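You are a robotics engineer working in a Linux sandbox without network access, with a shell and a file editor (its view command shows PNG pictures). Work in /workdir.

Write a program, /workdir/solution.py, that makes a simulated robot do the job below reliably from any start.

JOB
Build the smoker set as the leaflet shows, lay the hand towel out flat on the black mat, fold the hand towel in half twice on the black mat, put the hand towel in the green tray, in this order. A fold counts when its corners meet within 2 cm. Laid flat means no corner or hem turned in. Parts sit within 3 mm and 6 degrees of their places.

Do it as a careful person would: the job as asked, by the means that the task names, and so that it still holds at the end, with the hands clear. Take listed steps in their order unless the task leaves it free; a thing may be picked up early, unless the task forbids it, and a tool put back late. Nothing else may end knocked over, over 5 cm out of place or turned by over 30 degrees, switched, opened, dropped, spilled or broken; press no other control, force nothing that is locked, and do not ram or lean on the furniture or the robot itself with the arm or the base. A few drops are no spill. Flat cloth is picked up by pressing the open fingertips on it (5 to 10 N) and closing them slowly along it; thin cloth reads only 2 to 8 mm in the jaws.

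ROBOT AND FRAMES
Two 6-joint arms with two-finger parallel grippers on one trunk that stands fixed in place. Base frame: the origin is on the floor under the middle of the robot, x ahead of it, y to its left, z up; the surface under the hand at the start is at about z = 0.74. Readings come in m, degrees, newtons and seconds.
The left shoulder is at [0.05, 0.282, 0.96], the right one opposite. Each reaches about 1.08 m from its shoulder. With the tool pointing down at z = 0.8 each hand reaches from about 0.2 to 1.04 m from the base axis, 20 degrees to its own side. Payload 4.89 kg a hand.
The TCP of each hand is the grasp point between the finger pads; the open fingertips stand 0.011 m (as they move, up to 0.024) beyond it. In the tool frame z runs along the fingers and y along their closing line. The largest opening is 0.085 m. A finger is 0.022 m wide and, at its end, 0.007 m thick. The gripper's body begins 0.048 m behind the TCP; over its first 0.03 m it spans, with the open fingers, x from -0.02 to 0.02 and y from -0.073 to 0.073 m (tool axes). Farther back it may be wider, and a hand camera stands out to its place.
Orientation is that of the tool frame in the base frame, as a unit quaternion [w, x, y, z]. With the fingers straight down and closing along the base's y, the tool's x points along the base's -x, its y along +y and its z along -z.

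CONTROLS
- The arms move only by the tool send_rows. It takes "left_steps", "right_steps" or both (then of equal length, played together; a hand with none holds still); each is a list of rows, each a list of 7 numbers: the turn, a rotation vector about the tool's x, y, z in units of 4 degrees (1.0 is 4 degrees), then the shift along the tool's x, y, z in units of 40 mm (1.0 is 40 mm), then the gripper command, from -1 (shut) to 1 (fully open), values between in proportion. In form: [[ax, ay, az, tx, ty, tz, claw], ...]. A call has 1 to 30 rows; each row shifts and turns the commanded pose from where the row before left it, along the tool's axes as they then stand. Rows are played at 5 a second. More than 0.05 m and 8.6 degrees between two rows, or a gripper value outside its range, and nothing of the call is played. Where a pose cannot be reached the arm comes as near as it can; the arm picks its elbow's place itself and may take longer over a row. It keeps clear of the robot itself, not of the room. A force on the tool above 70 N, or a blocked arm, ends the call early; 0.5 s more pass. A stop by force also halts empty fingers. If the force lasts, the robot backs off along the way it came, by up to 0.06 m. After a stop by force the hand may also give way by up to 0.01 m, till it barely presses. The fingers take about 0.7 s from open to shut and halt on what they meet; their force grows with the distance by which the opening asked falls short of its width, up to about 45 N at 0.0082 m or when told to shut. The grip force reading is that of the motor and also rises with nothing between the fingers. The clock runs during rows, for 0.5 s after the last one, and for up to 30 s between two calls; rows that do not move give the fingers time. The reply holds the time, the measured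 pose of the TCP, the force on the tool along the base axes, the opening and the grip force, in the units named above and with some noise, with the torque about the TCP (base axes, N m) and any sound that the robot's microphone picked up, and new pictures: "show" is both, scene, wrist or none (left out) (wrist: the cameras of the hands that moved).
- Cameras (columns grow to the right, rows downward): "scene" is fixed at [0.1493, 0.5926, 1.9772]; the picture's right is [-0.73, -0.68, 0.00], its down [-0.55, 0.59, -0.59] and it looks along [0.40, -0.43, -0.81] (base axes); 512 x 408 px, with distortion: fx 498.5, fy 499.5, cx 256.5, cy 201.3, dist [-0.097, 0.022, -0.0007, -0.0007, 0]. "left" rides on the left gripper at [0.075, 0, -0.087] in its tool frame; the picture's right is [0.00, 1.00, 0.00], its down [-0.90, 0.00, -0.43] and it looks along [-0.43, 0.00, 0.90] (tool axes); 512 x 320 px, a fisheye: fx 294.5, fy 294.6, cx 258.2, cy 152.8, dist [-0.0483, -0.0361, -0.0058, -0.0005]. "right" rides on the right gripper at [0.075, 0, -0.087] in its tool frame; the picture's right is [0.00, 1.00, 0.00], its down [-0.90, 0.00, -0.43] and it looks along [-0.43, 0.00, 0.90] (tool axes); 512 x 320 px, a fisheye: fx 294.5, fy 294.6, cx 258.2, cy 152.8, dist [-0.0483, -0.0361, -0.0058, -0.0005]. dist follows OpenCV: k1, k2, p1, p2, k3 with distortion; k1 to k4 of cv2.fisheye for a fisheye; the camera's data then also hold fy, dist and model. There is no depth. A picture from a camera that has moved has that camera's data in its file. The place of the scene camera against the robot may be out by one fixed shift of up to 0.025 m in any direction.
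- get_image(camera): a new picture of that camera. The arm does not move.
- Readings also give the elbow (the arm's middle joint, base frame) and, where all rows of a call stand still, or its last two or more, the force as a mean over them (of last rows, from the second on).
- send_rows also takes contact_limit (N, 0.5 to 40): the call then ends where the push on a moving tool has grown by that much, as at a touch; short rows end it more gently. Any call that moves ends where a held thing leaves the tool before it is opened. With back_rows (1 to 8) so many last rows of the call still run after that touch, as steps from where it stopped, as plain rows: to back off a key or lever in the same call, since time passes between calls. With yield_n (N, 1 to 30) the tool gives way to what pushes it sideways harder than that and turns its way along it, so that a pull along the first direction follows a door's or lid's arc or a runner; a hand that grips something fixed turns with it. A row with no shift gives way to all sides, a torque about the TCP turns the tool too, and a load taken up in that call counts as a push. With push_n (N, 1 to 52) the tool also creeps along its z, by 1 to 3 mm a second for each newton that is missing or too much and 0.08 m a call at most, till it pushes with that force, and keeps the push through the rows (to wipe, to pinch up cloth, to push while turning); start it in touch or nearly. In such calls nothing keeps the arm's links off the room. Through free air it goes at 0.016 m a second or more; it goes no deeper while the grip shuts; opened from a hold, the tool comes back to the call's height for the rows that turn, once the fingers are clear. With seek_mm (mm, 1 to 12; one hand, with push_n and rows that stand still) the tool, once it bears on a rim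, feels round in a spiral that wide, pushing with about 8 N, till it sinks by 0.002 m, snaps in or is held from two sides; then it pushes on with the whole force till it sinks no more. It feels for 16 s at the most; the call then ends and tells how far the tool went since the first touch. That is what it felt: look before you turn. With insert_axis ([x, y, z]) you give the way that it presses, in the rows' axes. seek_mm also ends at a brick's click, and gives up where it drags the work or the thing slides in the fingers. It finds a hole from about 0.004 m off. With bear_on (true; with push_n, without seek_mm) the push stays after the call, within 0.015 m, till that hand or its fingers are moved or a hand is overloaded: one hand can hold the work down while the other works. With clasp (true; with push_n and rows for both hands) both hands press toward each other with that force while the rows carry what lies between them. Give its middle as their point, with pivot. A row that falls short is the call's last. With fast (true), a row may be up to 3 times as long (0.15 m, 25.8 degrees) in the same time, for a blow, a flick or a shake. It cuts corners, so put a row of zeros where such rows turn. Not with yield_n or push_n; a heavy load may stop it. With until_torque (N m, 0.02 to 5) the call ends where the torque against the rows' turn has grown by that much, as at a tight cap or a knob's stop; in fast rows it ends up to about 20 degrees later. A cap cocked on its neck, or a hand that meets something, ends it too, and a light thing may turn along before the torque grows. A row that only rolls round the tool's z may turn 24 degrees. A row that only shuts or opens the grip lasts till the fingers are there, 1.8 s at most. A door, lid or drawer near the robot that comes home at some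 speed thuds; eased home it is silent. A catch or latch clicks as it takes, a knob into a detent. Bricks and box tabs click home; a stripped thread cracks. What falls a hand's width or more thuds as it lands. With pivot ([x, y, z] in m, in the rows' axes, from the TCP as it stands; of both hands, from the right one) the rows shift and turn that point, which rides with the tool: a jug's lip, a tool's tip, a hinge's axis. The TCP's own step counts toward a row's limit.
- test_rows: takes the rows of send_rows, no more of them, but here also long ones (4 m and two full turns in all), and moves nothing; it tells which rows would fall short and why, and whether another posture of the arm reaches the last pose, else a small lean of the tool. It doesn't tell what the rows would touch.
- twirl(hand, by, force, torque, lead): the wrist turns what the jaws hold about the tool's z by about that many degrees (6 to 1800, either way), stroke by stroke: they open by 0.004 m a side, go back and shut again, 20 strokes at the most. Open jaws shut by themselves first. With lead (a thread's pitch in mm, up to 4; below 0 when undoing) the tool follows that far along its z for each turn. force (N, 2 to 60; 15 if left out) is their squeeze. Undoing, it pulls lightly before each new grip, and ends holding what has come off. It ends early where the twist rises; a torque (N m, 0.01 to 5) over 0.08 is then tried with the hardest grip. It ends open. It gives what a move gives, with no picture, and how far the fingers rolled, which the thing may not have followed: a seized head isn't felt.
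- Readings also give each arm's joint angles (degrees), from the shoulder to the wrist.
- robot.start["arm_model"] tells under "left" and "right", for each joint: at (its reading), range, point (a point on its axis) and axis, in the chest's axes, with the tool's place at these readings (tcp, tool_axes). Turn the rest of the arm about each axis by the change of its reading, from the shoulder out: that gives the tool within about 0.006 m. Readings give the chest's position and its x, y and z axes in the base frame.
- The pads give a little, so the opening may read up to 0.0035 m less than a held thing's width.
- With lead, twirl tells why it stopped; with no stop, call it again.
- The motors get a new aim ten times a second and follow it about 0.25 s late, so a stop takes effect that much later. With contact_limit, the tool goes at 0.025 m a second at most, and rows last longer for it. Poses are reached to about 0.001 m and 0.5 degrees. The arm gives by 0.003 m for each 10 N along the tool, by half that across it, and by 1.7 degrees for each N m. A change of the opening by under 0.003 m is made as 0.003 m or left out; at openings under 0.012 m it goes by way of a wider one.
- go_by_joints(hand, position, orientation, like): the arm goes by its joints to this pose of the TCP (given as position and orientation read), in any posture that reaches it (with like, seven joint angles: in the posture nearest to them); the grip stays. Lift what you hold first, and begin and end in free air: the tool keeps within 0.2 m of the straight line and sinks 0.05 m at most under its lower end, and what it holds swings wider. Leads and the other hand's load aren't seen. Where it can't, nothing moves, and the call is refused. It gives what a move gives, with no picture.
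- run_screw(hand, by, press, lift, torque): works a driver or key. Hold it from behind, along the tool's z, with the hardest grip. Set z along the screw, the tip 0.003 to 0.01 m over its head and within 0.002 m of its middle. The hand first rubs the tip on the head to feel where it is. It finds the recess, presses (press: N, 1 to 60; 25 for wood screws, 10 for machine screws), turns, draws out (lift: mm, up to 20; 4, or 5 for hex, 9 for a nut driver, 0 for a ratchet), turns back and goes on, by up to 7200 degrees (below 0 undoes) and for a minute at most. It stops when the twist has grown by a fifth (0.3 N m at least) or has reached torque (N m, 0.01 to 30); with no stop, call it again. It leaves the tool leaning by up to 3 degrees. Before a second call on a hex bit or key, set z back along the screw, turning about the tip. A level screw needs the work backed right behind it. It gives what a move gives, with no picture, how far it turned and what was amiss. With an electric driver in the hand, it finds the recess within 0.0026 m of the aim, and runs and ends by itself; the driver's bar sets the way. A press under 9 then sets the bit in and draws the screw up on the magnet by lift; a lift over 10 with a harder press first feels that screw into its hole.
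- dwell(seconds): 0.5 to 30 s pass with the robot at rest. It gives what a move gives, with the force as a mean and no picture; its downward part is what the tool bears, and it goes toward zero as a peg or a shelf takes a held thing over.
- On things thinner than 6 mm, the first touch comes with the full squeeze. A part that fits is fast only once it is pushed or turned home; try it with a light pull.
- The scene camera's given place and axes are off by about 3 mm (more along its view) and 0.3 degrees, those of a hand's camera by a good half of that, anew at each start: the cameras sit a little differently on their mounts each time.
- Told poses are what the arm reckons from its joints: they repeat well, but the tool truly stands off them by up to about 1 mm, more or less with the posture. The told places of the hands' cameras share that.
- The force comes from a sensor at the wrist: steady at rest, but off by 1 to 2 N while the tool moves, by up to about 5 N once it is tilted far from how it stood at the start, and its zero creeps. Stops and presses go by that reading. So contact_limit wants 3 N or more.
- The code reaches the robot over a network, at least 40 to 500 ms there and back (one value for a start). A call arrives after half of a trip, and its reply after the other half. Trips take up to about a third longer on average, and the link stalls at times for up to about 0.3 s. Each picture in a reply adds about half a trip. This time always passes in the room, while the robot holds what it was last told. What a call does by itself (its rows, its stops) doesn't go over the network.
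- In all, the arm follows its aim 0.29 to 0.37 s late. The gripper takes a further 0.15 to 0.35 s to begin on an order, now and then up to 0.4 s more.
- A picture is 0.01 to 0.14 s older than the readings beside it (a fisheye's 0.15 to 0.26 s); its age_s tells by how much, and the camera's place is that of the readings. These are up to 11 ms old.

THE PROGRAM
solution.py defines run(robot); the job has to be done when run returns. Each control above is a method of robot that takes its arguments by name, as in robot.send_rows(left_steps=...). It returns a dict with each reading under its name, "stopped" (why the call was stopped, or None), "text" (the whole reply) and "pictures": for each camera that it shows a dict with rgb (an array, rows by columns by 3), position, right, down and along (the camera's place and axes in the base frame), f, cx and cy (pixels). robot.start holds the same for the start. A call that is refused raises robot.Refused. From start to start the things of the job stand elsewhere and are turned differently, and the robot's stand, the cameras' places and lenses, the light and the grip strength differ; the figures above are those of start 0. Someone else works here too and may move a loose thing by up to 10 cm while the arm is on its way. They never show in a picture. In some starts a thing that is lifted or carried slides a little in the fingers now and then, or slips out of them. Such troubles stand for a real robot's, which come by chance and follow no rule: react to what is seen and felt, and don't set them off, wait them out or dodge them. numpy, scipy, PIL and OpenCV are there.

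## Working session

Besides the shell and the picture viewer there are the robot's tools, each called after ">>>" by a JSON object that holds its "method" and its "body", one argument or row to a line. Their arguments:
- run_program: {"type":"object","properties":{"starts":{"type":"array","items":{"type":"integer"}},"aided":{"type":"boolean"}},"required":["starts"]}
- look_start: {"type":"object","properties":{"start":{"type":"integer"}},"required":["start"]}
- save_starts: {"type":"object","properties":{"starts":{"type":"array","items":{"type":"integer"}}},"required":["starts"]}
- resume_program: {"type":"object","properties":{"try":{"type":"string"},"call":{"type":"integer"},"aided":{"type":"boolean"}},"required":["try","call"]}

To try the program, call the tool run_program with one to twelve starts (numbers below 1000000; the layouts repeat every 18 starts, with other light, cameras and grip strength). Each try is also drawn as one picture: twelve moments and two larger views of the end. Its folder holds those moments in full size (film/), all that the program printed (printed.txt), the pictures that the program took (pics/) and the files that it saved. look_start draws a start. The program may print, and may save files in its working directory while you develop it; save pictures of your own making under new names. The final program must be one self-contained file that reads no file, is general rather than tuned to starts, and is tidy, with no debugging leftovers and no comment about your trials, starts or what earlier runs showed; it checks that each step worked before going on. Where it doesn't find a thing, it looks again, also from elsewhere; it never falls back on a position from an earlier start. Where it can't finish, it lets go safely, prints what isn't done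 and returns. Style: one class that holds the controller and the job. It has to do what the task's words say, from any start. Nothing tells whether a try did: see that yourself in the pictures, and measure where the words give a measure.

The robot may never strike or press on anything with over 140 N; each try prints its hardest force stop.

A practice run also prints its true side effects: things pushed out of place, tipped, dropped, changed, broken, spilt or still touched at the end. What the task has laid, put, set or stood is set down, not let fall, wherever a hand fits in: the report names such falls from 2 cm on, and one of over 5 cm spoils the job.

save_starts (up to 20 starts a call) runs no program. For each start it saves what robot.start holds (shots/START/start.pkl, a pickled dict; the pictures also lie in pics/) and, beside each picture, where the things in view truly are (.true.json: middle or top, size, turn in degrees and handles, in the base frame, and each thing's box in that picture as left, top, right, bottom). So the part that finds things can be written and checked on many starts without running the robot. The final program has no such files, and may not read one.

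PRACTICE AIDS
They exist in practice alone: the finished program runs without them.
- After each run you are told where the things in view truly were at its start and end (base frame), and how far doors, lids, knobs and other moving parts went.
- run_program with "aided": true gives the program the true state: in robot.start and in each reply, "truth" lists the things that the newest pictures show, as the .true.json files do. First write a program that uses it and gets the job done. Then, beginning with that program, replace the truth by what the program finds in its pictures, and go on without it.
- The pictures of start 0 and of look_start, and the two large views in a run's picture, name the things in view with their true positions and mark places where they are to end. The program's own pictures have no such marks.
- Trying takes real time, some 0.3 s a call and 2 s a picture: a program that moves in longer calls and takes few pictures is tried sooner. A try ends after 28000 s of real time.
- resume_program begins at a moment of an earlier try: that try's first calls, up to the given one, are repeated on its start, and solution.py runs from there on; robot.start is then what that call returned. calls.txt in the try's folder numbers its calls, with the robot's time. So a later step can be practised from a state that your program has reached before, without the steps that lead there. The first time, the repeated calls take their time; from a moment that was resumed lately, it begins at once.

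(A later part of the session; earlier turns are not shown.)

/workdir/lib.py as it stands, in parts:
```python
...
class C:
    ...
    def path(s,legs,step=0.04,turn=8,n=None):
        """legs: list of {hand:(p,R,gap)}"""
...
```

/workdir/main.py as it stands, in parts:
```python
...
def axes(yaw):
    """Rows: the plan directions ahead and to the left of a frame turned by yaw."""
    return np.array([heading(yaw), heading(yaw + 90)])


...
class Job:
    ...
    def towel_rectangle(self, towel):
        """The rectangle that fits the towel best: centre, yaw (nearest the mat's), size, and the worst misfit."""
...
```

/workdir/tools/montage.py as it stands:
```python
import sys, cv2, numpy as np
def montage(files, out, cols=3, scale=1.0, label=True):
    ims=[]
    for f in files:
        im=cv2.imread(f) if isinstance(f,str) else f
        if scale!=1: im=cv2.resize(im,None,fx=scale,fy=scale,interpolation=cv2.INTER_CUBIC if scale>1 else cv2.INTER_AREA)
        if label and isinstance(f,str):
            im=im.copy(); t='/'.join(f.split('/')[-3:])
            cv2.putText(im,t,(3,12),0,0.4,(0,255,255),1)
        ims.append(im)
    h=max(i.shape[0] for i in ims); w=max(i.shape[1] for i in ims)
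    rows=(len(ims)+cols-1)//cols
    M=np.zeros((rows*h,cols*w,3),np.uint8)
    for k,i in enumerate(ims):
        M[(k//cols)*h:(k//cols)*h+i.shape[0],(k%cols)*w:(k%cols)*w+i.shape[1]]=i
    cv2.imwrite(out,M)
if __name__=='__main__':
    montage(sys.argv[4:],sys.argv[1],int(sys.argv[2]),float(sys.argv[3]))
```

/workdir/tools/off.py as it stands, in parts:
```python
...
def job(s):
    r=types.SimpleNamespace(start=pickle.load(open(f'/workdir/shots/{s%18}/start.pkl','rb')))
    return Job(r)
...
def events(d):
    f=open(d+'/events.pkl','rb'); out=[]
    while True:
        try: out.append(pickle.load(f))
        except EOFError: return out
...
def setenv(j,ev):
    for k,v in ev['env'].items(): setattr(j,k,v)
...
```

```bash
cd /workdir; cat tools/tseq.py; cat tools/off.py; SHOW=fold1,fold2,move,tray python3 tools/tseq.py runs/012_start* | cut -c1-220 | head -150
```

```text
import sys,itertools
sys.path.insert(0,'/workdir/tools')
from off import *
"""per-start sequence, and layer offsets (mm, mat frame, relative to layer 1 or 4) after every fold stage"""
rows={}
for d in sys.argv[1:]:
    ev=events(d); j=job(0); seq=''; order=None; name=d.split('start')[1].strip('/'); prev=None
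    for e in ev:
        if e['tag']=='order': order=e['order']
        if e['tag']!='towel' or e['towel'] is None: continue
        setenv(j,e); sh=j.towel_rectangle(e['towel']); tr=e['truth'].get('hand towel')
        st=e['stage']; a=e['towel']['area']/TOWEL**2
        if st in('fold1','fold2','tray','move','nudge1','nudge2') and tr and order:
            c=np.array(tr['own_corners'])[order]; A=axes(sh['yaw'])
            if st[-1]=='1':
                o=np.array([(c[1,:2]-c[0,:2])@A.T,(c[2,:2]-c[3,:2])@A.T])*1000; m=np.linalg.norm(o,axis=1).max()
            else:
                o=(c[1:,:2]-c[0,:2])@A.T*1000; m=np.linalg.norm(c[:,None,:2]-c[None,:,:2],axis=-1).max()*1000
            m3=np.linalg.norm(c[:,None]-c[None],axis=-1).max()*1000
            txt=' '.join('(%3d %3d)'%tuple(np.round(p)) for p in o)
            rows.setdefault(st,[]).append((' '.join(str(v) for v in e['v'].values()),name,e['pics'][0],txt,'m%d'%m,'' if st[-1]=='1' else '3d%d'%m3,np.round(sh['size']*1000).astype(int).tolist(),'from '+str(prev) if st not in('fold1',) else ''))
            prev=txt
            seq+=' %s:%d'%(st[0]+st[-1],m)
        else:
            seq+=' %s%.0f%s'%({'lay':'L','drag':'D','trail':'T',None:'-'}.get(st,'?'),100*(tr['lies_open'] if tr else a),'*' if j.lies_flat(sh) else '')
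    print(name,seq,'t',ev[-1]['t'])
import os
for k,v in rows.items():
    if k not in os.environ.get('SHOW','').split(','): continue
    print(k); last=None
    for r in sorted(v,key=lambda r:r[0]):
        if r[0]!=last: print(' ',r[0]); last=r[0]
        print('    ',*r[1:])
import sys,json,pickle,glob,types
sys.path.insert(0,'/workdir'); sys.path.insert(0,'/workdir/tools')
import numpy as np, cv2
from montage import montage
import main; from main import *
def truth(s):
    return {t['name']:t for c in('scene','left','right') for t in json.load(open(f'/workdir/shots/{s%18}/pics/000_{c}.true.json'))['things']}
def job(s):
    r=types.SimpleNamespace(start=pickle.load(open(f'/workdir/shots/{s%18}/start.pkl','rb')))
    return Job(r)
def pic(j,png,gap=0.085):
    """develop a saved picture; the tool pose is reckoned back from the camera's"""
    p=json.load(open(png[:-4]+'.json')); p['rgb']=cv2.imread(png)[...,::-1].copy(); cam=png.split('_')[-1][:-4]
    if cam!='scene':
        C=np.array([p['right'],p['down'],p['along']]).T; T=np.array([[0,1,0],[-0.9031,0,-0.4295],[-0.4295,0,0.9031]]).T
        R=Rotation.from_matrix(C@T.T); x,y,z,w=R.as_quat()
        j.state=dict(j.state); j.state[cam+'_orientation']=[w,x,y,z]; j.state[cam+'_position']=np.array(p['position'])-R.as_matrix()@CAMERA_AT; j.state[cam+'_finger_gap']=gap
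    return j.develop(cam,p)
def bgr(c): return np.clip(c,0,255).astype(np.uint8)[...,::-1].copy()
def events(d):
    f=open(d+'/events.pkl','rb'); out=[]
    while True:
        try: out.append(pickle.load(f))
        except EOFError: return out
def load(j,d,n,mount=None):
    r=pickle.load(open(f'{d}/p{n:03d}.pkl','rb')); j.state=r['state']
    if r['camera'] in HANDS: j.mount[r['camera']]=r['mount'][:3] if mount is None else mount
    p=j.develop(r['camera'],r['raw']); p['id']=n; p['truth']=r['truth']; p['call']=r['call']; return p
def setenv(j,ev):
    for k,v in ev['env'].items(): setattr(j,k,v)
FULL={'coaster':'copper coaster','glass':'small whisky glass','stone':'grey chilling stone','top':'oak smoker top','basket':'steel chip basket','lid':'walnut smoker lid','tin':'red oak chip tin','dish':'blue almond dish','board':'slate serving board'}
36  -41 D79 L79 L76 T52 L92 L99* f1:10 f2:14 me:17 ty:19 -25 T33 T48 L51 L56 L54 L54 T51 L56 L99* f1:28 f2:25 me:25 ty:25 t 1352.5
37  -35 D36 D36 D61 L73 L98* L100* f1:9 f2:158 f2:158 T51 T45 L74 L100* f1:10 f2:26 ty:24 -26 T44 T52 L82 L100* f1:12 f2:19 ty:21 -23 T81 L100* f1:26 f2:24 ty:26 t 1571.1
38  -35 D62 L91 L100* L100* f1:13 f2:23 ty:18 -24 T45 L56 L53 L91 L100* f1:13 f2:17 ty:13 -24 T46 L100* f1:10 f2:157 f2:157 T73 L76 L99* f1:10 f2:16 ty:19 t 1320.6
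39  -36 D39 D39 D58 L79 L100* f1:12 f2:14 ty:18 -23 T59 L87 L100* f1:8 f2:16 ty:14 -23 T30 T54 T48 L75 L100* f1:12 f2:21 me:24 ty:16 t 1375.9
40  -36 D38 D63 L74 L99* L100* f1:12 f2:15 ty:20 -24 T46 T46 T43 T44 L97* L100* f1:10 f2:17 ty:24 -26 T38 L100* f1:12 f2:22 ty:83 t 1559.0
42  -36 D69 L95 L100* f1:9 f2:12 ty:13 -25 T41 T49 L92 L100* f1:20 f2:17 ty:25 -24 T41 L55 L58 L63 L67 L100* f1:12 f2:11 ty:10 -23 T46 L54 L62 T53 L86 L100* f1:10 f2:14 ty:16 t 1611.2
44  -38 D54 T33 T47 T45 L83 L100* f1:13 f2:13 ty:21 -26 T47 L23 T48 T35 T29 T49 T50 L52 L42 T44 L92 L97 L100* f1:7 f2:14 ty:14 t 1345.5
45  -36 D48 L88 L100* f1:11 f2:13 ty:19 -25 T41 L46 L100* f1:4 f2:15 ty:19 -25 T57 L99* L100* f1:11 f2:161 f2:161 T57 L38 L93 L100* f1:6 f2:143 t 1522.4
47  -38 D74 L67 L100* f1:12 f2:14 ty:16 -24 T31 T34 T41 L53 L57 L100* f1:11 f2:19 ty:20 -22 T32 T55 L48 L56 T45 L70 L100* f1:8 f2:162 t 1342.3
49  -35 D66 L75 L98* L100* f1:10 f2:140 f2:140 T57 L100* L98 L100* f1:11 f2:13 ty:13 -22 T44 L52 L99* f1:8 f2:18 ty:20 -25 T48 L100* L99* f1:9 f2:23 ty:22 t 1379.3
50  -37 D72 L98 L100* L100* f1:13 f2:16 ty:11 -25 T32 L32 T30 L30 T32 D51 L55 L55 L100* f1:5 f2:23 ty:27 -24 T26 L26 T53 L94 L100* f1:13 f2:103 t 1373.1
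52  -35 D37 D68 L73 L44 L59 T44 L51 L100* f1:8 f2:142 f2:142 T65 L76 L100* L100 L98* f1:8 f2:17 ty:25 -26 T35 T33 T41 T41 L43 L44 L52 T66 L71 L100* f1:6 f2:174 t 1573.8
fold1
  0.003 0.004
     37 109 ( -3   4) ( -8   6) m10  [136, 279] 
     37 142 ( -5   2) (-11   5) m12  [136, 279] 
     38 140 (  9   6) (  3   3) m10  [135, 277] 
     42 107 ( -2   8) (-17  11) m20  [136, 282] 
     42 181 (  1   4) ( -9   5) m10  [134, 277] 
     44 83 ( 13   1) ( -1   4) m13  [137, 279] 
     45 163 (  6   3) (  1   3) m6  [136, 281] 
     47 150 (  7   3) (  4   7) m8  [137, 281] 
     49 122 (  8   3) (  4  -1) m8  [136, 277] 
     50 119 ( -1   1) ( -5   3) m5  [137, 278] 
     52 84 ( -4  -2) ( -3   8) m8  [133, 277] 
     52 100 (  8  -2) (  4   0) m8  [132, 277] 
  0.003 0.008
     36 133 ( -5  11) (-26  10) m28  [139, 280] 
     38 76 ( 12   7) (  2   8) m13  [134, 277] 
     40 94 ( 10   8) (  4   8) m12  [136, 284] 
     40 160 (  8   9) (  5  10) m12  [135, 283] 
     42 74 (  2   6) ( -6   8) m9  [134, 281] 
     47 74 (  8   5) ( -8   9) m12  [139, 282] 
     47 111 (  8   8) ( -4   7) m11  [137, 281] 
     49 77 (  8   7) (  0   9) m10  [137, 280] 
     50 76 ( 12   5) ( -9  10) m13  [136, 278] 
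  0.005 0.004
     38 111 (  1   2) (-10   9) m13  [137, 278] 
     39 111 (  8   1) (  2   5) m8  [137, 280] 
     45 87 ( -1   4) ( -2  11) m11  [138, 282] 
     45 118 (  0   1) (  1   4) m4  [136, 281] 
     49 153 (  5   8) (  4   5) m9  [134, 278] 
     52 145 ( -5  -4) (  2   2) m6  [132, 278] 
  0.005 0.008
     36 80 ( -2   3) ( -6   9) m10  [135, 279] 
     37 95 ( -1   6) ( -7   6) m9  [134, 280] 
     37 171 ( -1  10) (-25   8) m26  [139, 281] 
     38 152 (  3   8) ( -5   9) m10  [137, 278] 
     39 80 (  4   3) ( -9   9) m12  [136, 281] 
     39 146 (  6   9) (  3  12) m12  [136, 282] 
     40 131 (  6   7) (  5   9) m10  [136, 283] 
     42 144 (  5   8) (-10   7) m12  [136, 281] 
     44 134 ( -1   7) ( -4   4) m7  [140, 281] 
     45 149 ( -1   6) ( -7   9) m11  [139, 283] 
     49 91 (  6  10) (  0   7) m11  [136, 278] 
     50 154 (  7   3) ( -9  10) m13  [135, 278] 
fold2
  0.005 0.003
     36 82 ( -1   3) ( -2   9) (  3  -5) m14 3d19 [136, 144] from ( -2   3) ( -6   9)
     36 135 ( -7   7) (-11  16) ( 10   0) m25 3d27 [141, 141] from ( -5  11) (-26  10)
     37 144 ( -8   3) ( -6  19) ( -1   9) m19 3d21 [135, 144] from ( -5   2) (-11   5)
     38 78 (  9   8) (  1  -3) (  0 -14) m23 3d27 [138, 141] from ( 12   7) (  2   8)
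     38 142 (  9   6) (  6   0) (-32 -147) m157 3d157 [136, 182] from (  9   6) (  3   3)
     38 144 (  9   6) (  6   0) (-32 -147) m157 3d157 [140, 177] from (  9   6) (  6   0) (-32 -147)
     39 82 (  3   3) ( -2  -1) (  2 -11) m14 3d22 [136, 143] from (  4   3) ( -9   9)
     39 148 (  6   7) (  2   0) ( -3 -13) m21 3d25 [140, 144] from (  6   9) (  3  12)
     40 96 ( 10   5) (  3  15) ( -1   4) m15 3d17 [141, 145] from ( 10   8) (  4   8)
     42 76 (  0   6) ( -1   5) (  2  -6) m12 3d21 [134, 143] from (  2   6) ( -6   8)
     42 109 ( -2   6) ( -8   5) (  5  -7) m17 3d22 [135, 140] from ( -2   8) (-17  11)
     42 183 (  1   4) ( -1   9) (  5  -4) m14 3d21 [132, 142] from (  1   4) ( -9   5)
     44 136 (  0   6) ( -3   8) ( -1  -6) m14 3d19 [140, 141] from ( -1   7) ( -4   4)
     45 89 ( -1   3) ( -3   4) ( -1  -9) m13 3d22 [137, 145] from ( -1   4) ( -2  11)
     45 165 (  7   3) ( -1   4) (-31 -135) m143 3d144 [138, 174] from (  6   3) (  1   3)
     49 79 (  8   7) (  6   4) (-21 -130) m140 3d141 [137, 182] from (  8   7) (  0   9)
     49 81 (  8   7) (  6   4) (-22 -130) m140 3d141 [141, 175] from (  8   7) (  6   4) (-21 -130)
     49 93 (  6  10) (  2  13) (  5   5) m13 3d19 [136, 138] from (  6  10) (  0   7)
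     50 78 (  9   6) ( -4   1) (  1  -8) m16 3d22 [137, 142] from ( 12   5) ( -9  10)
     52 86 ( -4  -2) (  3   1) (-35 -137) m142 3d143 [135, 178] from ( -4  -2) ( -3   8)
     52 88 ( -4  -2) (  3   1) (-37 -136) m142 3d143 [140, 170] from ( -4  -2) (  3   1) (-35 -137)
     52 147 ( -5  -4) (  7   1) (-33 -168) m174 3d175 [135, 187] from ( -5  -4) (  2   2)
  0.009 0.003
     37 97 ( -5   3) ( -3  17) (-23 -140) m158 3d158 [134, 186] from ( -1   6) ( -7   6)
     37 99 ( -5   3) ( -3  17) (-21 -140) m158 3d158 [139, 181] from ( -5   3) ( -3  17) (-23 -140)
     37 111 ( -3   4) ( -2  26) (  0  12) m26 3d26 [136, 148] from ( -3   4) ( -8   6)
     37 173 ( -3  10) ( -7  24) ( 13  17) m24 3d26 [142, 145] from ( -1  10) (-25   8)
     38 113 ( -1   1) ( -1   9) (  4  -8) m17 3d20 [137, 137] from (  1   2) (-10   9)
     38 154 (  3   5) (  0   8) (  5  -8) m16 3d22 [136, 138] from (  3   8) ( -5   9)
     39 113 (  8   3) (  3   4) ( -2 -10) m16 3d19 [141, 141] from (  8   1) (  2   5)
     40 133 (  7   5) (  4  17) ( -3   7) m17 3d18 [141, 146] from (  6   7) (  5   9)
     40 162 (  6   8) (  2  22) ( -4  13) m22 3d23 [141, 147] from (  8   9) (  5  10)
     42 146 (  5   8) (  4   8) ( 11   0) m11 3d20 [133, 141] from (  5   8) (-10   7)
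     44 85 ( 10   2) (  1  10) ( -2  -2) m13 3d17 [141, 143] from ( 13   1) ( -1   4)
     45 120 (  0   2) ( -2  15) ( -6   5) m15 3d18 [139, 145] from (  0   1) (  1   4)
     45 151 ( -2   7) (  2  10) (-28 -148) m161 3d162 [138, 190] from ( -1   6) ( -7   9)
     45 153 ( -2   7) (  2  10) (-29 -148) m161 3d162 [142, 189] from ( -2   7) (  2  10) (-28 -148)
     47 76 (  5   7) (  1  11) (  6  -3) m14 3d20 [138, 145] from (  8   5) ( -8   9)
     47 113 (  7   8) ( -1   4) (  7 -11) m19 3d23 [137, 144] from (  8   8) ( -4   7)
     47 152 (  5   4) ( 19  23) (-19 -136) m162 3d163 [137, 194] from (  7   3) (  4   7)
     49 124 (  8   3) (  2  18) ( -2   4) m18 3d19 [138, 144] from (  8   3) (  4  -1)
     49 155 (  5   6) (  7  22) ( -1   9) m23 3d23 [139, 144] from (  5   8) (  4   5)
     50 121 ( -3   1) ( -8  22) ( -2   9) m23 3d25 [139, 149] from ( -1   1) ( -5   3)
     50 156 (  6   4) ( -6  10) ( 31 -87) m103 3d104 [137, 141] from (  7   3) ( -9  10)
     52 102 (  5  -2) (  1  15) ( -3   2) m17 3d19 [136, 142] from (  8  -2) (  4   0)
move
  0.025
     39 158 ( -1   5) (-10  -2) (-16 -14) m24 3d27 [138, 136] from (  6   7) (  2   0) ( -3 -13)
  0.03
     36 92 (  5  10) ( -5  17) (  1   4) m17 3d23 [129, 138] from ( -1   3) ( -2   9) (  3  -5)
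     36 145 (-14   3) (-15  14) (  5  -1) m25 3d30 [138, 132] from ( -7   7) (-11  16) ( 10   0)
tray
  0.025
     36 158 (-25  -4) (-23   9) ( -7  -8) m25 3d27 [139, 137] from (-14   3) (-15  14) (  5  -1)
     37 124 ( -9   4) (-12  21) (-16   8) m24 3d25 [129, 143] from ( -3   4) ( -2  26) (  0  12)
     37 186 (-15  -1) (-26   4) (-12  -8) m26 3d26 [137, 138] from ( -3  10) ( -7  24) ( 13  17)
     38 91 (  0   3) ( -2  -5) ( -3 -15) m18 3d25 [134, 132] from (  9   8) (  1  -3) (  0 -14)
     38 126 ( -3   4) ( -4  13) (  1   0) m13 3d29 [131, 132] from ( -1   1) ( -1   9) (  4  -8)
     39 126 (  4  -1) (  1   8) (  2  -6) m14 3d23 [134, 134] from (  8   3) (  3   4) ( -2 -10)
     39 171 ( -6  10) (-14   4) (-16  -3) m16 3d26 [131, 139] from ( -1   5) (-10  -2) (-16 -14)
     40 146 ( -1   1) (-12   4) (-24  -7) m24 3d28 [142, 140] from (  7   5) (  4  17) ( -3   7)
     40 175 ( 21  67) ( 12  83) (  9  80) m83 3d83 [131, 172] from (  6   8) (  2  22) ( -4  13)
     42 89 ( -6   4) ( -9   3) ( -6  -9) m13 3d29 [128, 136] from (  0   6) ( -1   5) (  2  -6)
     42 122 (-17  -3) (-25  -4) (-13 -12) m25 3d30 [126, 134] from ( -2   6) ( -8   5) (  5  -7)
     42 159 (  1   5) (  0   7) (  5  -3) m10 3d21 [125, 133] from (  5   8) (  4   8) ( 11   0)
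     42 196 (  3   4) (  5  15) (  8   0) m16 3d23 [124, 137] from (  1   4) ( -1   9) (  5  -4)
     44 98 (  3   0) (-10   8) (-18  -6) m21 3d26 [140, 139] from ( 10   2) (  1  10) ( -2  -2)
     44 149 ( -3   4) (-11   7) (-10  -7) m14 3d20 [135, 134] from (  0   6) ( -3   8) ( -1  -6)
     47 89 (  5   9) (  3  16) (  8   4) m16 3d37 [137, 135] from (  5   7) (  1  11) (  6  -3)
     50 91 (  1   0) (  1   9) (  5  -2) m11 3d25 [135, 137] from (  9   6) ( -4   1) (  1  -8)
  0.03
     36 105 (  0  10) ( -4  19) ( -4   4) m19 3d20 [128, 141] from (  5  10) ( -5  17) (  1   4)
     37 157 (-15  -2) (-12  18) (-14   5) m21 3d21 [124, 136] from ( -8   3) ( -6  19) ( -1   9)
     38 167 ( -1   7) ( -8   8) (-11 -10) m19 3d29 [128, 126] from (  3   5) (  0   8) (  5  -8)
     39 95 (  7  14) (  5  17) (  6  11) m18 3d32 [133, 130] from (  3   3) ( -2  -1) (  2 -11)
     40 109 ( -1   4) (-16  11) (-19   5) m20 3d26 [140, 136] from ( 10   5) (  3  15) ( -1   4)
     45 102 ( -3   4) (-13   0) (-13 -13) m19 3d23 [134, 140] from ( -1   3) ( -3   4) ( -1  -9)
     45 133 (  1   7) (-10  17) (-13   8) m19 3d21 [138, 142] from (  0   2) ( -2  15) ( -6   5)
     47 126 ( 10  18) (  0  20) (  6   8) m20 3d35 [131, 132] from (  7   8) ( -1   4) (  7 -11)
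     49 106 ( -5   5) ( -5  13) ( -6   3) m13 3d30 [132, 128] from (  6  10) (  2  13) (  5   5)
     49 137 (  4   4) ( -9  18) (-14   2) m20 3d21 [139, 139] from (  8   3) (  2  18) ( -2   4)
     49 168 ( -7   0) (-12  11) (-23  -4) m22 3d24 [139, 136] from (  5   6) (  7  22) ( -1   9)
     50 134 ( -2   6) (-18  20) (-14  13) m27 3d32 [131, 142] from ( -3   1) ( -8  22) ( -2   9)
     52 115 (  3  -1) (-11  11) (-22  -3) m25 3d25 [140, 140] from (  5  -2) (  1  15) ( -3   2)
```

```bash
cd /workdir; cat tools/tmove.py; python3 tools/tmove.py runs/012_start* | cut -c1-200 | head -60
```

```text
import sys
sys.path.insert(0,'/workdir/tools')
from off import *
"""corner offsets (outward d, lateral l; rel. to their mean) before, at pinch, at release and after a T10 move"""
out=[]
for d in sys.argv[1:]:
    ev=events(d); j=job(0); order=None; name=d.split('start')[1].strip('/'); rec=None; first=False
    def off(e,yaw):
        c=np.array(e['truth']['hand towel']['own_corners'])[order]; A=axes(yaw+135)*[[1],[-1]]
        return (c[:,:2]-c[:,:2].mean(0))@A.T*1000
    for e in ev:
        if e['tag']=='order': order=e['order']
        if e['tag']=='towel' and e['towel'] is not None:
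            setenv(j,e); sh=j.towel_rectangle(e['towel'])
            if e['stage'] in('move','tray') and rec and 'release' in rec:
                rec['end']=off(e,yaw1); rec['v']=e['v']; rec['name']=name+':%d'%e['pics'][0]; rec['st']=e['stage']
                tgt=j.places['tray'][:2] if e['stage']=='tray' else j.on_mat(-0.03,0.03); rec['pos']=(sh['centre']-tgt)@axes(yaw1).T*1000; rec['dyaw']=wrap(sh['yaw']-yaw1,90); out.append(rec)
            first=e['stage'] in('fold2','nudge2'); rec=None; last=e; yaw0=sh['yaw']
        if e['tag']=='pinched' and e['stage'] in('move','tray'):
            rec=dict(first=first,before=off(last,yaw0),pinched=off(e,yaw0),gap=e['gaps']['left']); yaw1=wrap(j.places['tray'][3],90) if e['stage']=='tray' else j.mat_yaw
        if e['tag']=='release' and rec: rec['release']=off(e,yaw1); rec['gap2']=e['gaps']['left']
sp=lambda o:np.linalg.norm(o[:,None]-o[None],axis=-1).max()
f=lambda o:' '.join('%3.0f,%3.0f'%tuple(p) for p in o)
good=[r for r in out if sp(r['end'])<60 and r['gap']<0.04]
for key in sorted({str(r['v']) for r in good}):
    for fs in (True,False):
        g=[r for r in good if str(r['v'])==key and r['first']==fs]
        if not g: continue
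        print(key,'first' if fs else 'later',len(g),'gap %.1f..%.1f'%(min(r['gap'] for r in g)*1000,max(r['gap'] for r in g)*1000),'pos',np.mean([r['pos'] for r in g],0).round(),np.std([r['pos'] for r in g],0).round(),'yaw %.0f'%np.mean([r['dyaw'] for r in g]))
        if fs:
            for k in('before','pinched','release','end'): print('   %8s'%k,f(np.mean([r[k] for r in g],0)),' sd %.1f'%np.std([r[k] for r in g],0).mean(),' spreads',sorted(int(sp(r[k])) for r in g))
for r in out:
    if sp(r['end'])>25 and r['first']: print(r['name'],r['v'],r['gap'],r['gap2']); [print('   ',f(r[k])) for k in('before','pinched','release','end')]
{'reach': 0.025} first 15 gap 7.0..11.5 pos [ 6. -5.] [3. 5.] yaw 1
     before  -1, -3   0,  3   6,  3  -5, -3  sd 3.7  spreads [11, 12, 13, 14, 14, 14, 16, 16, 17, 17, 17, 21, 23, 24, 26]
    pinched   1, -1   2,  0   5,  1  -8, -0  sd 2.8  spreads [10, 11, 12, 13, 14, 14, 16, 16, 17, 18, 19, 20, 21, 21, 22]
    release   1, -0   2,  0   5,  0  -8, -1  sd 2.8  spreads [10, 10, 11, 13, 14, 15, 16, 18, 18, 18, 20, 20, 21, 21, 23]
        end  -3,  2   0,  2   7,  2  -3, -6  sd 4.1  spreads [10, 11, 13, 13, 14, 14, 16, 16, 18, 21, 24, 24, 24, 25, 26]
{'reach': 0.025} later 2 gap 9.9..10.1 pos [7. 6.] [5. 4.] yaw 3
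{'reach': 0.03} first 14 gap 8.4..12.4 pos [ 4. -6.] [4. 3.] yaw 2
     before  -3, -3  -1,  1   7,  5  -3, -2  sd 3.5  spreads [13, 13, 14, 14, 15, 15, 16, 17, 18, 19, 19, 23, 23, 25]
    pinched  -1, -1  -1,  1   7,  3  -5, -2  sd 3.5  spreads [5, 10, 11, 12, 13, 13, 14, 15, 16, 16, 17, 17, 22, 34]
    release  -1, -2  -1,  1   7,  2  -5, -2  sd 3.6  spreads [7, 11, 11, 12, 12, 13, 14, 15, 15, 17, 18, 20, 22, 38]
        end  -7, -0  -2,  3   9,  3   1, -5  sd 4.2  spreads [13, 17, 18, 19, 19, 19, 20, 20, 20, 21, 22, 25, 25, 27]
{'reach': 0.03} later 1 gap 11.2..11.2 pos [1. 4.] [0. 0.] yaw -3
36:145 {'reach': 0.03} 0.0092 0.0092
     -5, -3   4, -3  13,  1 -12,  5
     -3,  1   7, -1  15,  1 -19, -1
     -2,  1   8, -0  16, -0 -22,  0
     -7,  1   5, -6  13,  1 -11,  4
37:186 {'reach': 0.025} 0.0077 0.0077
     -8, -9   0, -4  14,  2  -6, 12
     -6, -1   1, -1  12,  2  -6,  1
     -7, -0   1, -1  12,  1  -6,  1
     -9, 10   1, -1  13, -5  -5, -4
40:175 {'reach': 0.025} 0.0076 0.0071
     -7, -8  -5,  2   7,  9   5, -2
     -7, -0  -8,  2   8, -1   7, -1
    -44,-38   4, 14  21, 11  19, 12
    -43,-40   3, 14  20, 15  20, 11
42:122 {'reach': 0.025} 0.0085 0.0085
     -2,  0   4,  3   8, -2 -10, -1
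     -1, -1   4,  2   9, -1 -13,  0
      0, -0   5,  1   9, -1 -14,  0
     -5, 14   4, -1   8, -8  -6, -4
50:134 {'reach': 0.03} 0.0088 0.008
     -8, -3  -5, -5  14,  6  -0,  2
     -5,  0  -8, -2  15,  2  -2, -0
     -6, -1  -7, -0  15,  0  -1,  1
    -13, -0  -7,  3  14,  0   6, -2
52:115 {'reach': 0.03} 0.0124 0.012
     -2, -3  -7, -1   8,  8   1, -4
     -3,  3  -8,  1   8,  3   4, -8
     -4,  3  -7,  1   7,  4   4, -8
     -7,  4 -10,  5   9,  5   7,-14
```

```bash
cd /workdir; for d in runs/012_start*; do grep -A12 "STEP fold2" $d/log.txt | grep -E "PINCH" | awk -v d=${d#runs/012_start} '{printf "%s:%s ", d, $NF}'; echo; done; grep -h -E "REFUSED|SHORT|Traceback|Error|HOVER" runs/012_start*/log.txt | cut -c1-110 | sort | uniq -c | sort -rn | head -50
```

```text
36:[0.0073] 36:[0.0073] 
37:[0.007] 37:[0.0083] 37:[0.009] 37:[0.007] 
38:[0.0072] 38:[0.0065] 38:[0.0058] 38:[0.0068] 
39:[0.0076] 39:[0.0076] 39:[0.0084] 
40:[0.0076] 40:[0.0069] 40:[0.0071] 
42:[0.0065] 42:[0.0073] 42:[0.0088] 42:[0.0065] 
44:[0.0065] 44:[0.0065] 
45:[0.0075] 45:[0.0075] 45:[0.004] 45:[0.004] 
47:[0.0073] 47:[0.0077] 47:[0.0063] 
49:[0.0069] 49:[0.0076] 49:[0.0073] 49:[0.0063] 
50:[0.0072] 50:[0.0088] 50:[0.0052] 
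52:[0.0084] 52:[0.0084] 52:[0.006] 
      3 HOVER [-2.0, 1.0, 0.0, 0.5]
      3 HOVER [-2.0, 1.0, 0.0, -0.5]
      2 HOVER [-3.0, 4.0, 0.0, 0.5]
      2 HOVER [-2.0, 2.0, 0.0, 0.0]
      2 HOVER [-2.0, 2.0, 0.0, -0.5]
      2 HOVER [-2.0, 1.0, 0.0, 0.0]
      1 SHORT right [0.899, -0.171, 0.785] 0.006
      1 SHORT right [0.81, -0.069, 0.788] 0.007
      1 SHORT right [0.804, 0.012, 0.785] 0.006
      1 SHORT right [0.699, 0.318, 0.786] 0.006
      1 SHORT right [0.698, 0.317, 0.787] 0.006
      1 SHORT left [0.897, 0.068, 0.787] 0.007
      1 SHORT left [0.738, -0.151, 0.79] 0.006
      1 SHORT left [0.681, -0.175, 0.776] 0.008
      1 SHORT left [0.681, -0.175, 0.776] 0.006
      1 SHORT left [0.673, -0.103, 0.789] 0.006
      1 SHORT left [0.519, -0.07, 0.788] 0.006
      1 SHORT left [0.487, -0.025, 0.776] 0.007
      1 SHORT left [0.38, 0.261, 0.791] 0.014
      1 HOVER [1.0, 4.0, 0.0, 1.0]
      1 HOVER [-4.0, 3.0, 0.0, 0.0]
      1 HOVER [-4.0, 2.0, 0.0, -0.5]
      1 HOVER [-3.0, 5.0, 0.0, 2.0]
      1 HOVER [-3.0, 3.0, 0.0, 0.0]
      1 HOVER [-3.0, 3.0, 0.0, -0.5]
      1 HOVER [-3.0, 1.0, 0.0, -0.5]
      1 HOVER [-2.0, 4.0, 0.0, 0.5]
      1 HOVER [-2.0, 4.0, 0.0, 0.0]
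      1 HOVER [-2.0, 4.0, 0.0, -0.5]
      1 HOVER [-2.0, 3.0, 0.0, 2.0]
      1 HOVER [-2.0, 3.0, 0.0, 0.5]
      1 HOVER [-2.0, 0.0, 0.0, -0.5]
      1 HOVER [-1.0, 4.0, 0.0, -0.5]
      1 HOVER [-1.0, 2.0, 0.0, 0.5]
      1 HOVER [-1.0, 1.0, 0.0, 0.5]
```

```bash
cd /workdir; cat tools/vclose.py; python3 - <<'E'
import sys; sys.path.insert(0,'tools')
from off import *
for d in sorted(glob.glob('runs/012_start*')):
    s=''
    for e in events(d):
        if e['tag']=='close':
            c=np.array(e['truth']['hand towel']['own_corners'])[e['order']]
            s+=' %s%d z%s'%(e['stage'][0],e['pics'][0],','.join('%d'%round((z-0.74)*1000) for z in c[:,2]))
    print(d[-2:],s)
E
```

```text
import sys,os
sys.path.insert(0,'/workdir/tools')
from off import *
# vclose.py out cols run:pic,pic : crop round the true corner stack, true corners as dots
out,cols=sys.argv[1],int(sys.argv[2]); ims=[]; j=job(0); R=int(os.environ.get('R',64)); S=int(os.environ.get('S',3))
for a in sys.argv[3:]:
    d,ns=a.split(':')
    for n in ns.split(','):
        p=load(j,'/workdir/runs/'+d,int(n)); c=np.array(p['truth']['hand towel']['own_corners']); c=c[np.argsort(c[:,2])]
        px=project(p,c); near=np.linalg.norm(c-p['position'],axis=1)<np.linalg.norm(c-p['position'],axis=1).min()+0.06
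        m=px[near].mean(0); M=np.array([[S,0,S*(R-m[0])],[0,S,S*(R*0.8-m[1])]])
        im=cv2.warpAffine(np.asarray(p['rgb'])[...,::-1].copy(),M,(2*R*S,int(1.4*R*S)),flags=cv2.INTER_CUBIC)
        if not os.environ.get('NODOT'):
            for q,col in zip(px,((255,0,0),(0,200,0),(0,200,255),(0,0,255))): cv2.circle(im,tuple((M@[*q,1]).round().astype(int).tolist()),3,col,-1)
        cv2.putText(im,f'{d.split("start")[-1]}:{n}',(4,16),0,0.55,(0,255,255),2); ims.append(im)
h,w=ims[0].shape[:2]; A=np.zeros((h*(-(-len(ims)//cols)),w*cols,3),np.uint8)
for k,i in enumerate(ims): A[k//cols*h:k//cols*h+h,k%cols*w:k%cols*w+w]=i
cv2.imwrite(out,A)
36  f84 z6,12,19,25 m94 z5,6,20,28 t107 z7,11,14,25 f137 z5,10,13,24 m147 z5,6,8,25 t160 z7,7,8,24
37  f113 z5,10,12,20 t126 z7,10,14,23 f146 z5,11,12,21 t159 z7,7,9,19 f175 z5,9,11,20 t188 z7,10,12,28
38  f80 z8,12,17,26 t93 z7,22,24,27 f115 z5,11,15,24 t128 z7,15,17,36 f156 z5,10,15,25 t169 z7,22,26,33
39  f84 z8,17,24,28 t97 z7,11,18,37 f115 z5,10,16,20 t128 z7,13,24,29 f150 z5,10,17,24 m160 z5,10,17,22 t173 z7,15,20,28
40  f98 z6,10,14,22 t111 z7,15,17,24 f135 z6,10,10,23 t148 z7,12,8,21 f164 z5,9,12,23 t177 z7,7,7,12
42  f78 z6,16,23,27 t91 z7,14,20,34 f111 z5,9,13,26 t124 z7,9,11,32 f148 z6,10,16,23 t161 z7,12,17,28 f185 z7,13,20,27 t198 z7,11,18,29
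44  f87 z7,13,20,24 t100 z7,13,18,25 f138 z5,10,15,24 t151 z7,11,20,23
45  f91 z5,10,15,26 t104 z7,12,11,22 f122 z5,11,12,22 t135 z7,14,15,21
47  f78 z9,14,21,28 t91 z7,16,20,43 f115 z8,12,19,25 t128 z12,23,34,46
49  f95 z5,10,14,23 t108 z7,19,27,37 f126 z5,10,11,19 t139 z7,12,13,18 f157 z5,10,11,19 t170 z7,11,11,15
50  f80 z5,14,23,26 t93 z7,13,16,32 f123 z5,12,15,24 t136 z7,15,16,34 f158 z6,11,22,31
52  f104 z7,12,13,26 t117 z7,14,14,15
```

```bash
cd /workdir; R=70 S=3 python3 tools/vclose.py /tmp/a.png 4 012_start42:78,79,80,81,124,125,126,127 012_start47:128,129,130,131 012_start49:139,140,141,142
```

```text
(no output)
```

View /tmp/a.png

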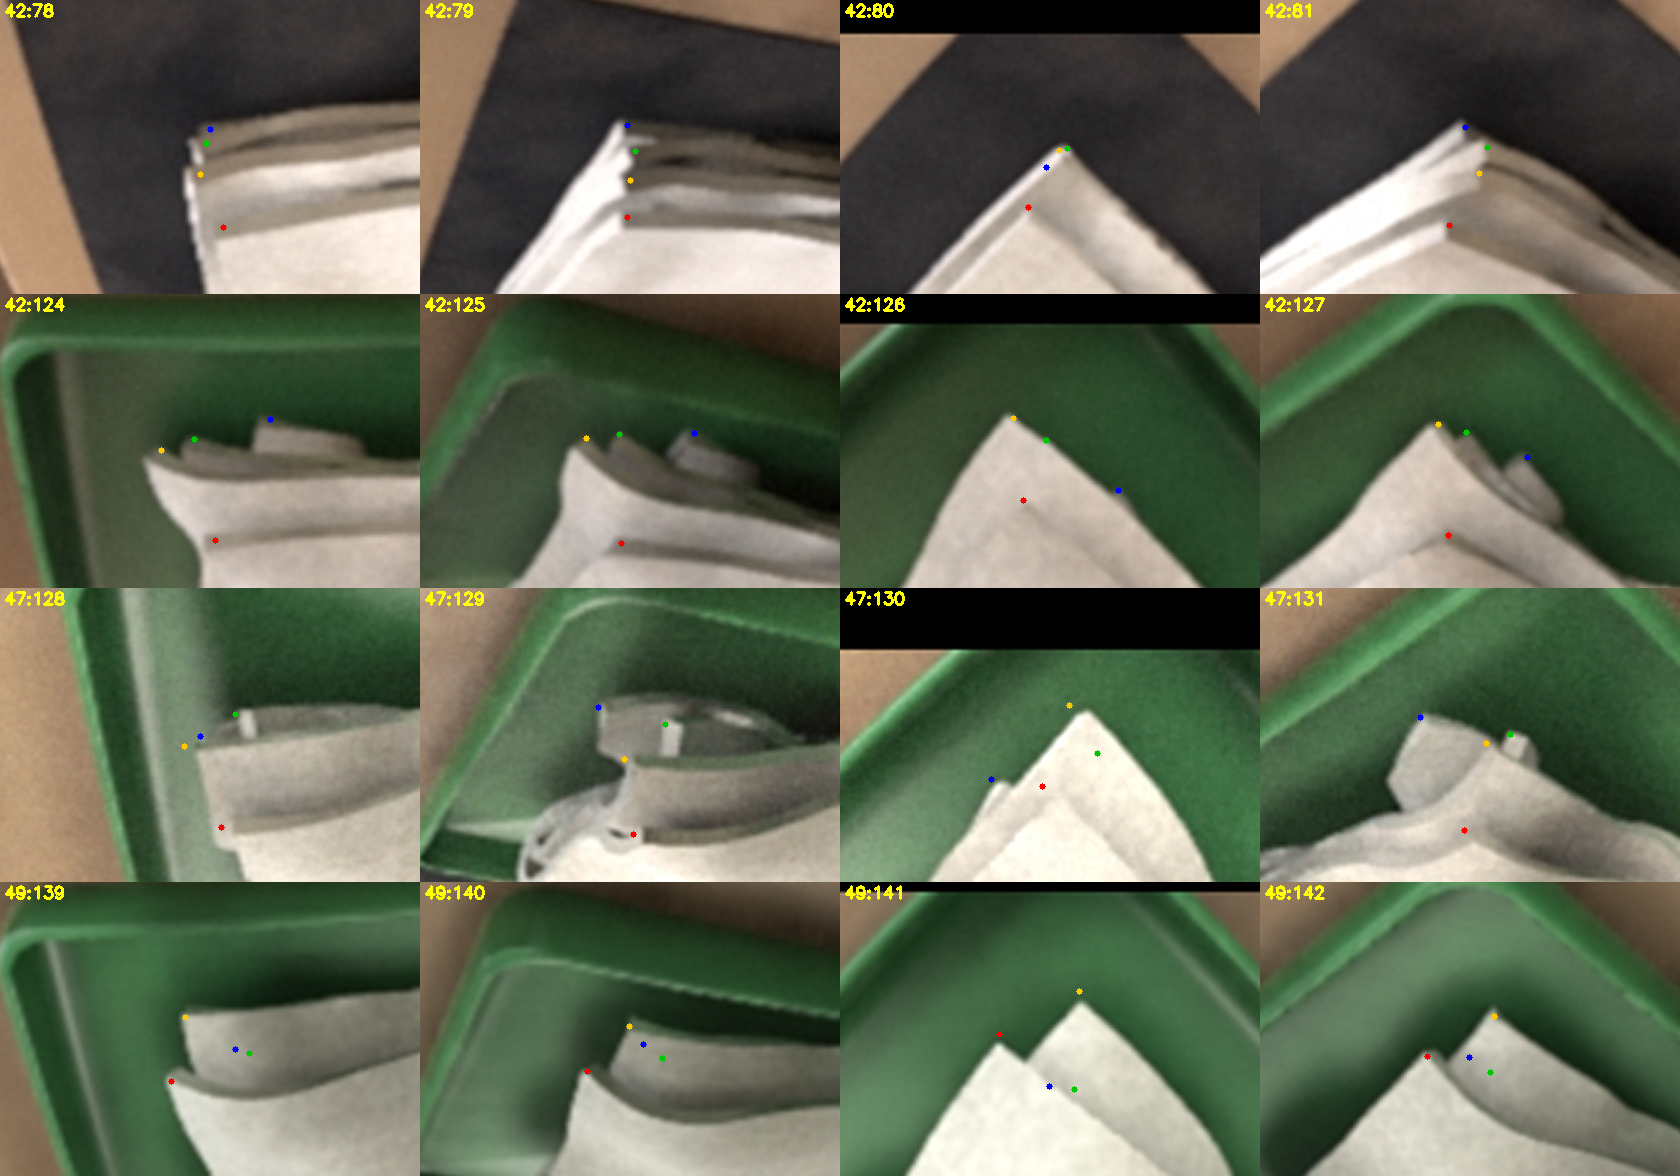

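```bash
cd /workdir; cat > tools/tfold.py <<'E'
import sys
sys.path.insert(0,'/workdir/tools')
from off import *
"""absolute corner motion through the folds, measured rectangle against truth, fold-2 pinch gap"""
import re
for d in sys.argv[1:]:
    ev=events(d); j=job(0); name=d.split('start')[1].strip('/'); order=None; last=None
    gaps=[]; L=open(d+'/log.txt').read().split('\n'); st=None
    for i,l in enumerate(L):
        if l.startswith('STEP'): st=l.split()[1]
        if l.startswith('PINCH') and st=='fold2':
            later=[re.findall(r' g([\d.]+)',x) for x in L[i+1:i+3]]
            gaps.append((int(L[i-1].split()[0][1:]),l.split()[-1],[x[0] for x in later if x][:1]))
    for e in ev:
        if e['tag']=='order': order=e['order']; flat=last; f1=None
        if e['tag']!='towel' or e['towel'] is None: continue
        setenv(j,e); sh=j.towel_rectangle(e['towel']); e['sh']=sh; e['c']=np.array(e['truth']['hand towel']['own_corners'])
        if e['stage']=='fold1' and order: f1=e
        if e['stage']=='fold2' and order and f1:
            A=axes(f1['sh']['yaw']); c0=flat['c'][order]; c1=f1['c'][order]; c2=e['c'][order]
            g=[x for x in gaps if f1['call']<x[0]<e['call']]
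            s=f1['sh']; loc=(c1[:,:2]-s['centre'])@A.T*1000; half=s['size']*500
            f=lambda v:'(%3d %3d)'%tuple(np.round(v))
            end=(c2[:,:2]-s['centre'])@A.T*1000
            print(name,e['pics'][0],list(e['v'].values())[0],'c1 moved',f((c1[0,:2]-c0[0,:2])@A.T*1000),f((c2[0,:2]-c1[0,:2])@A.T*1000),'rel rect: L',f(loc[0]-half*[-1,1]),f(loc[1]-half*[-1,1]),'R',f(loc[2]+half),f(loc[3]+half),'end3,4',f(end[2]-half*[-1,1]),f(end[3]-half*[-1,1]),g[0][1:] if g else '')
            f1=None
        last=e
E
python3 tools/tfold.py runs/012_start*
```

```text
36 82 0.005 c1 moved (  1   2) ( -1  -1) rel rect: L (  4  -4) (  2  -1) R (  1   5) (  7  -4) end3,4 (  0   4) (  6 -10) ('[0.0073]', ['0.0073'])
36 135 0.005 c1 moved (  3   1) (  0  -1) rel rect: L (  9 -11) (  4   0) R ( -1   4) ( 25  -6) end3,4 ( -1   3) ( 19 -12) ('[0.0073]', ['0.0067'])
37 97 0.009 c1 moved (  0   2) (  0   0) rel rect: L (  6  -9) (  5  -4) R (  3   3) ( 10  -3) end3,4 (  5   7) (-28 -147) ('[0.007]', ['0.0067'])
37 111 0.009 c1 moved ( -2   1) ( -2  -3) rel rect: L (  7  -6) (  4  -2) R (  2   0) ( 10  -6) end3,4 (  3  17) (  5   3) ('[0.0083]', ['0.0077'])
37 144 0.005 c1 moved (  0   0) (  1  -2) rel rect: L (  7  -8) (  2  -6) R (  1  -1) ( 12  -6) end3,4 (  2   9) (  7  -1) ('[0.009]', ['0.0083'])
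37 173 0.009 c1 moved ( -1   0) (  0  -1) rel rect: L (  5 -12) (  4  -2) R ( -1   2) ( 24  -6) end3,4 ( -3  10) ( 18   3) ('[0.007]', ['0.0067'])Traceback (most recent call last):
  File "/workdir/tools/tfold.py", line 13, in <module>
    gaps.append((int(L[i-1].split()[0][1:]),l.split()[-1],[x[0] for x in later if x][:1]))
                 ~~~^^^^^^^^^^^^^^^^^^^^^^^
ValueError: invalid literal for int() with base 10: 'HORT'
```

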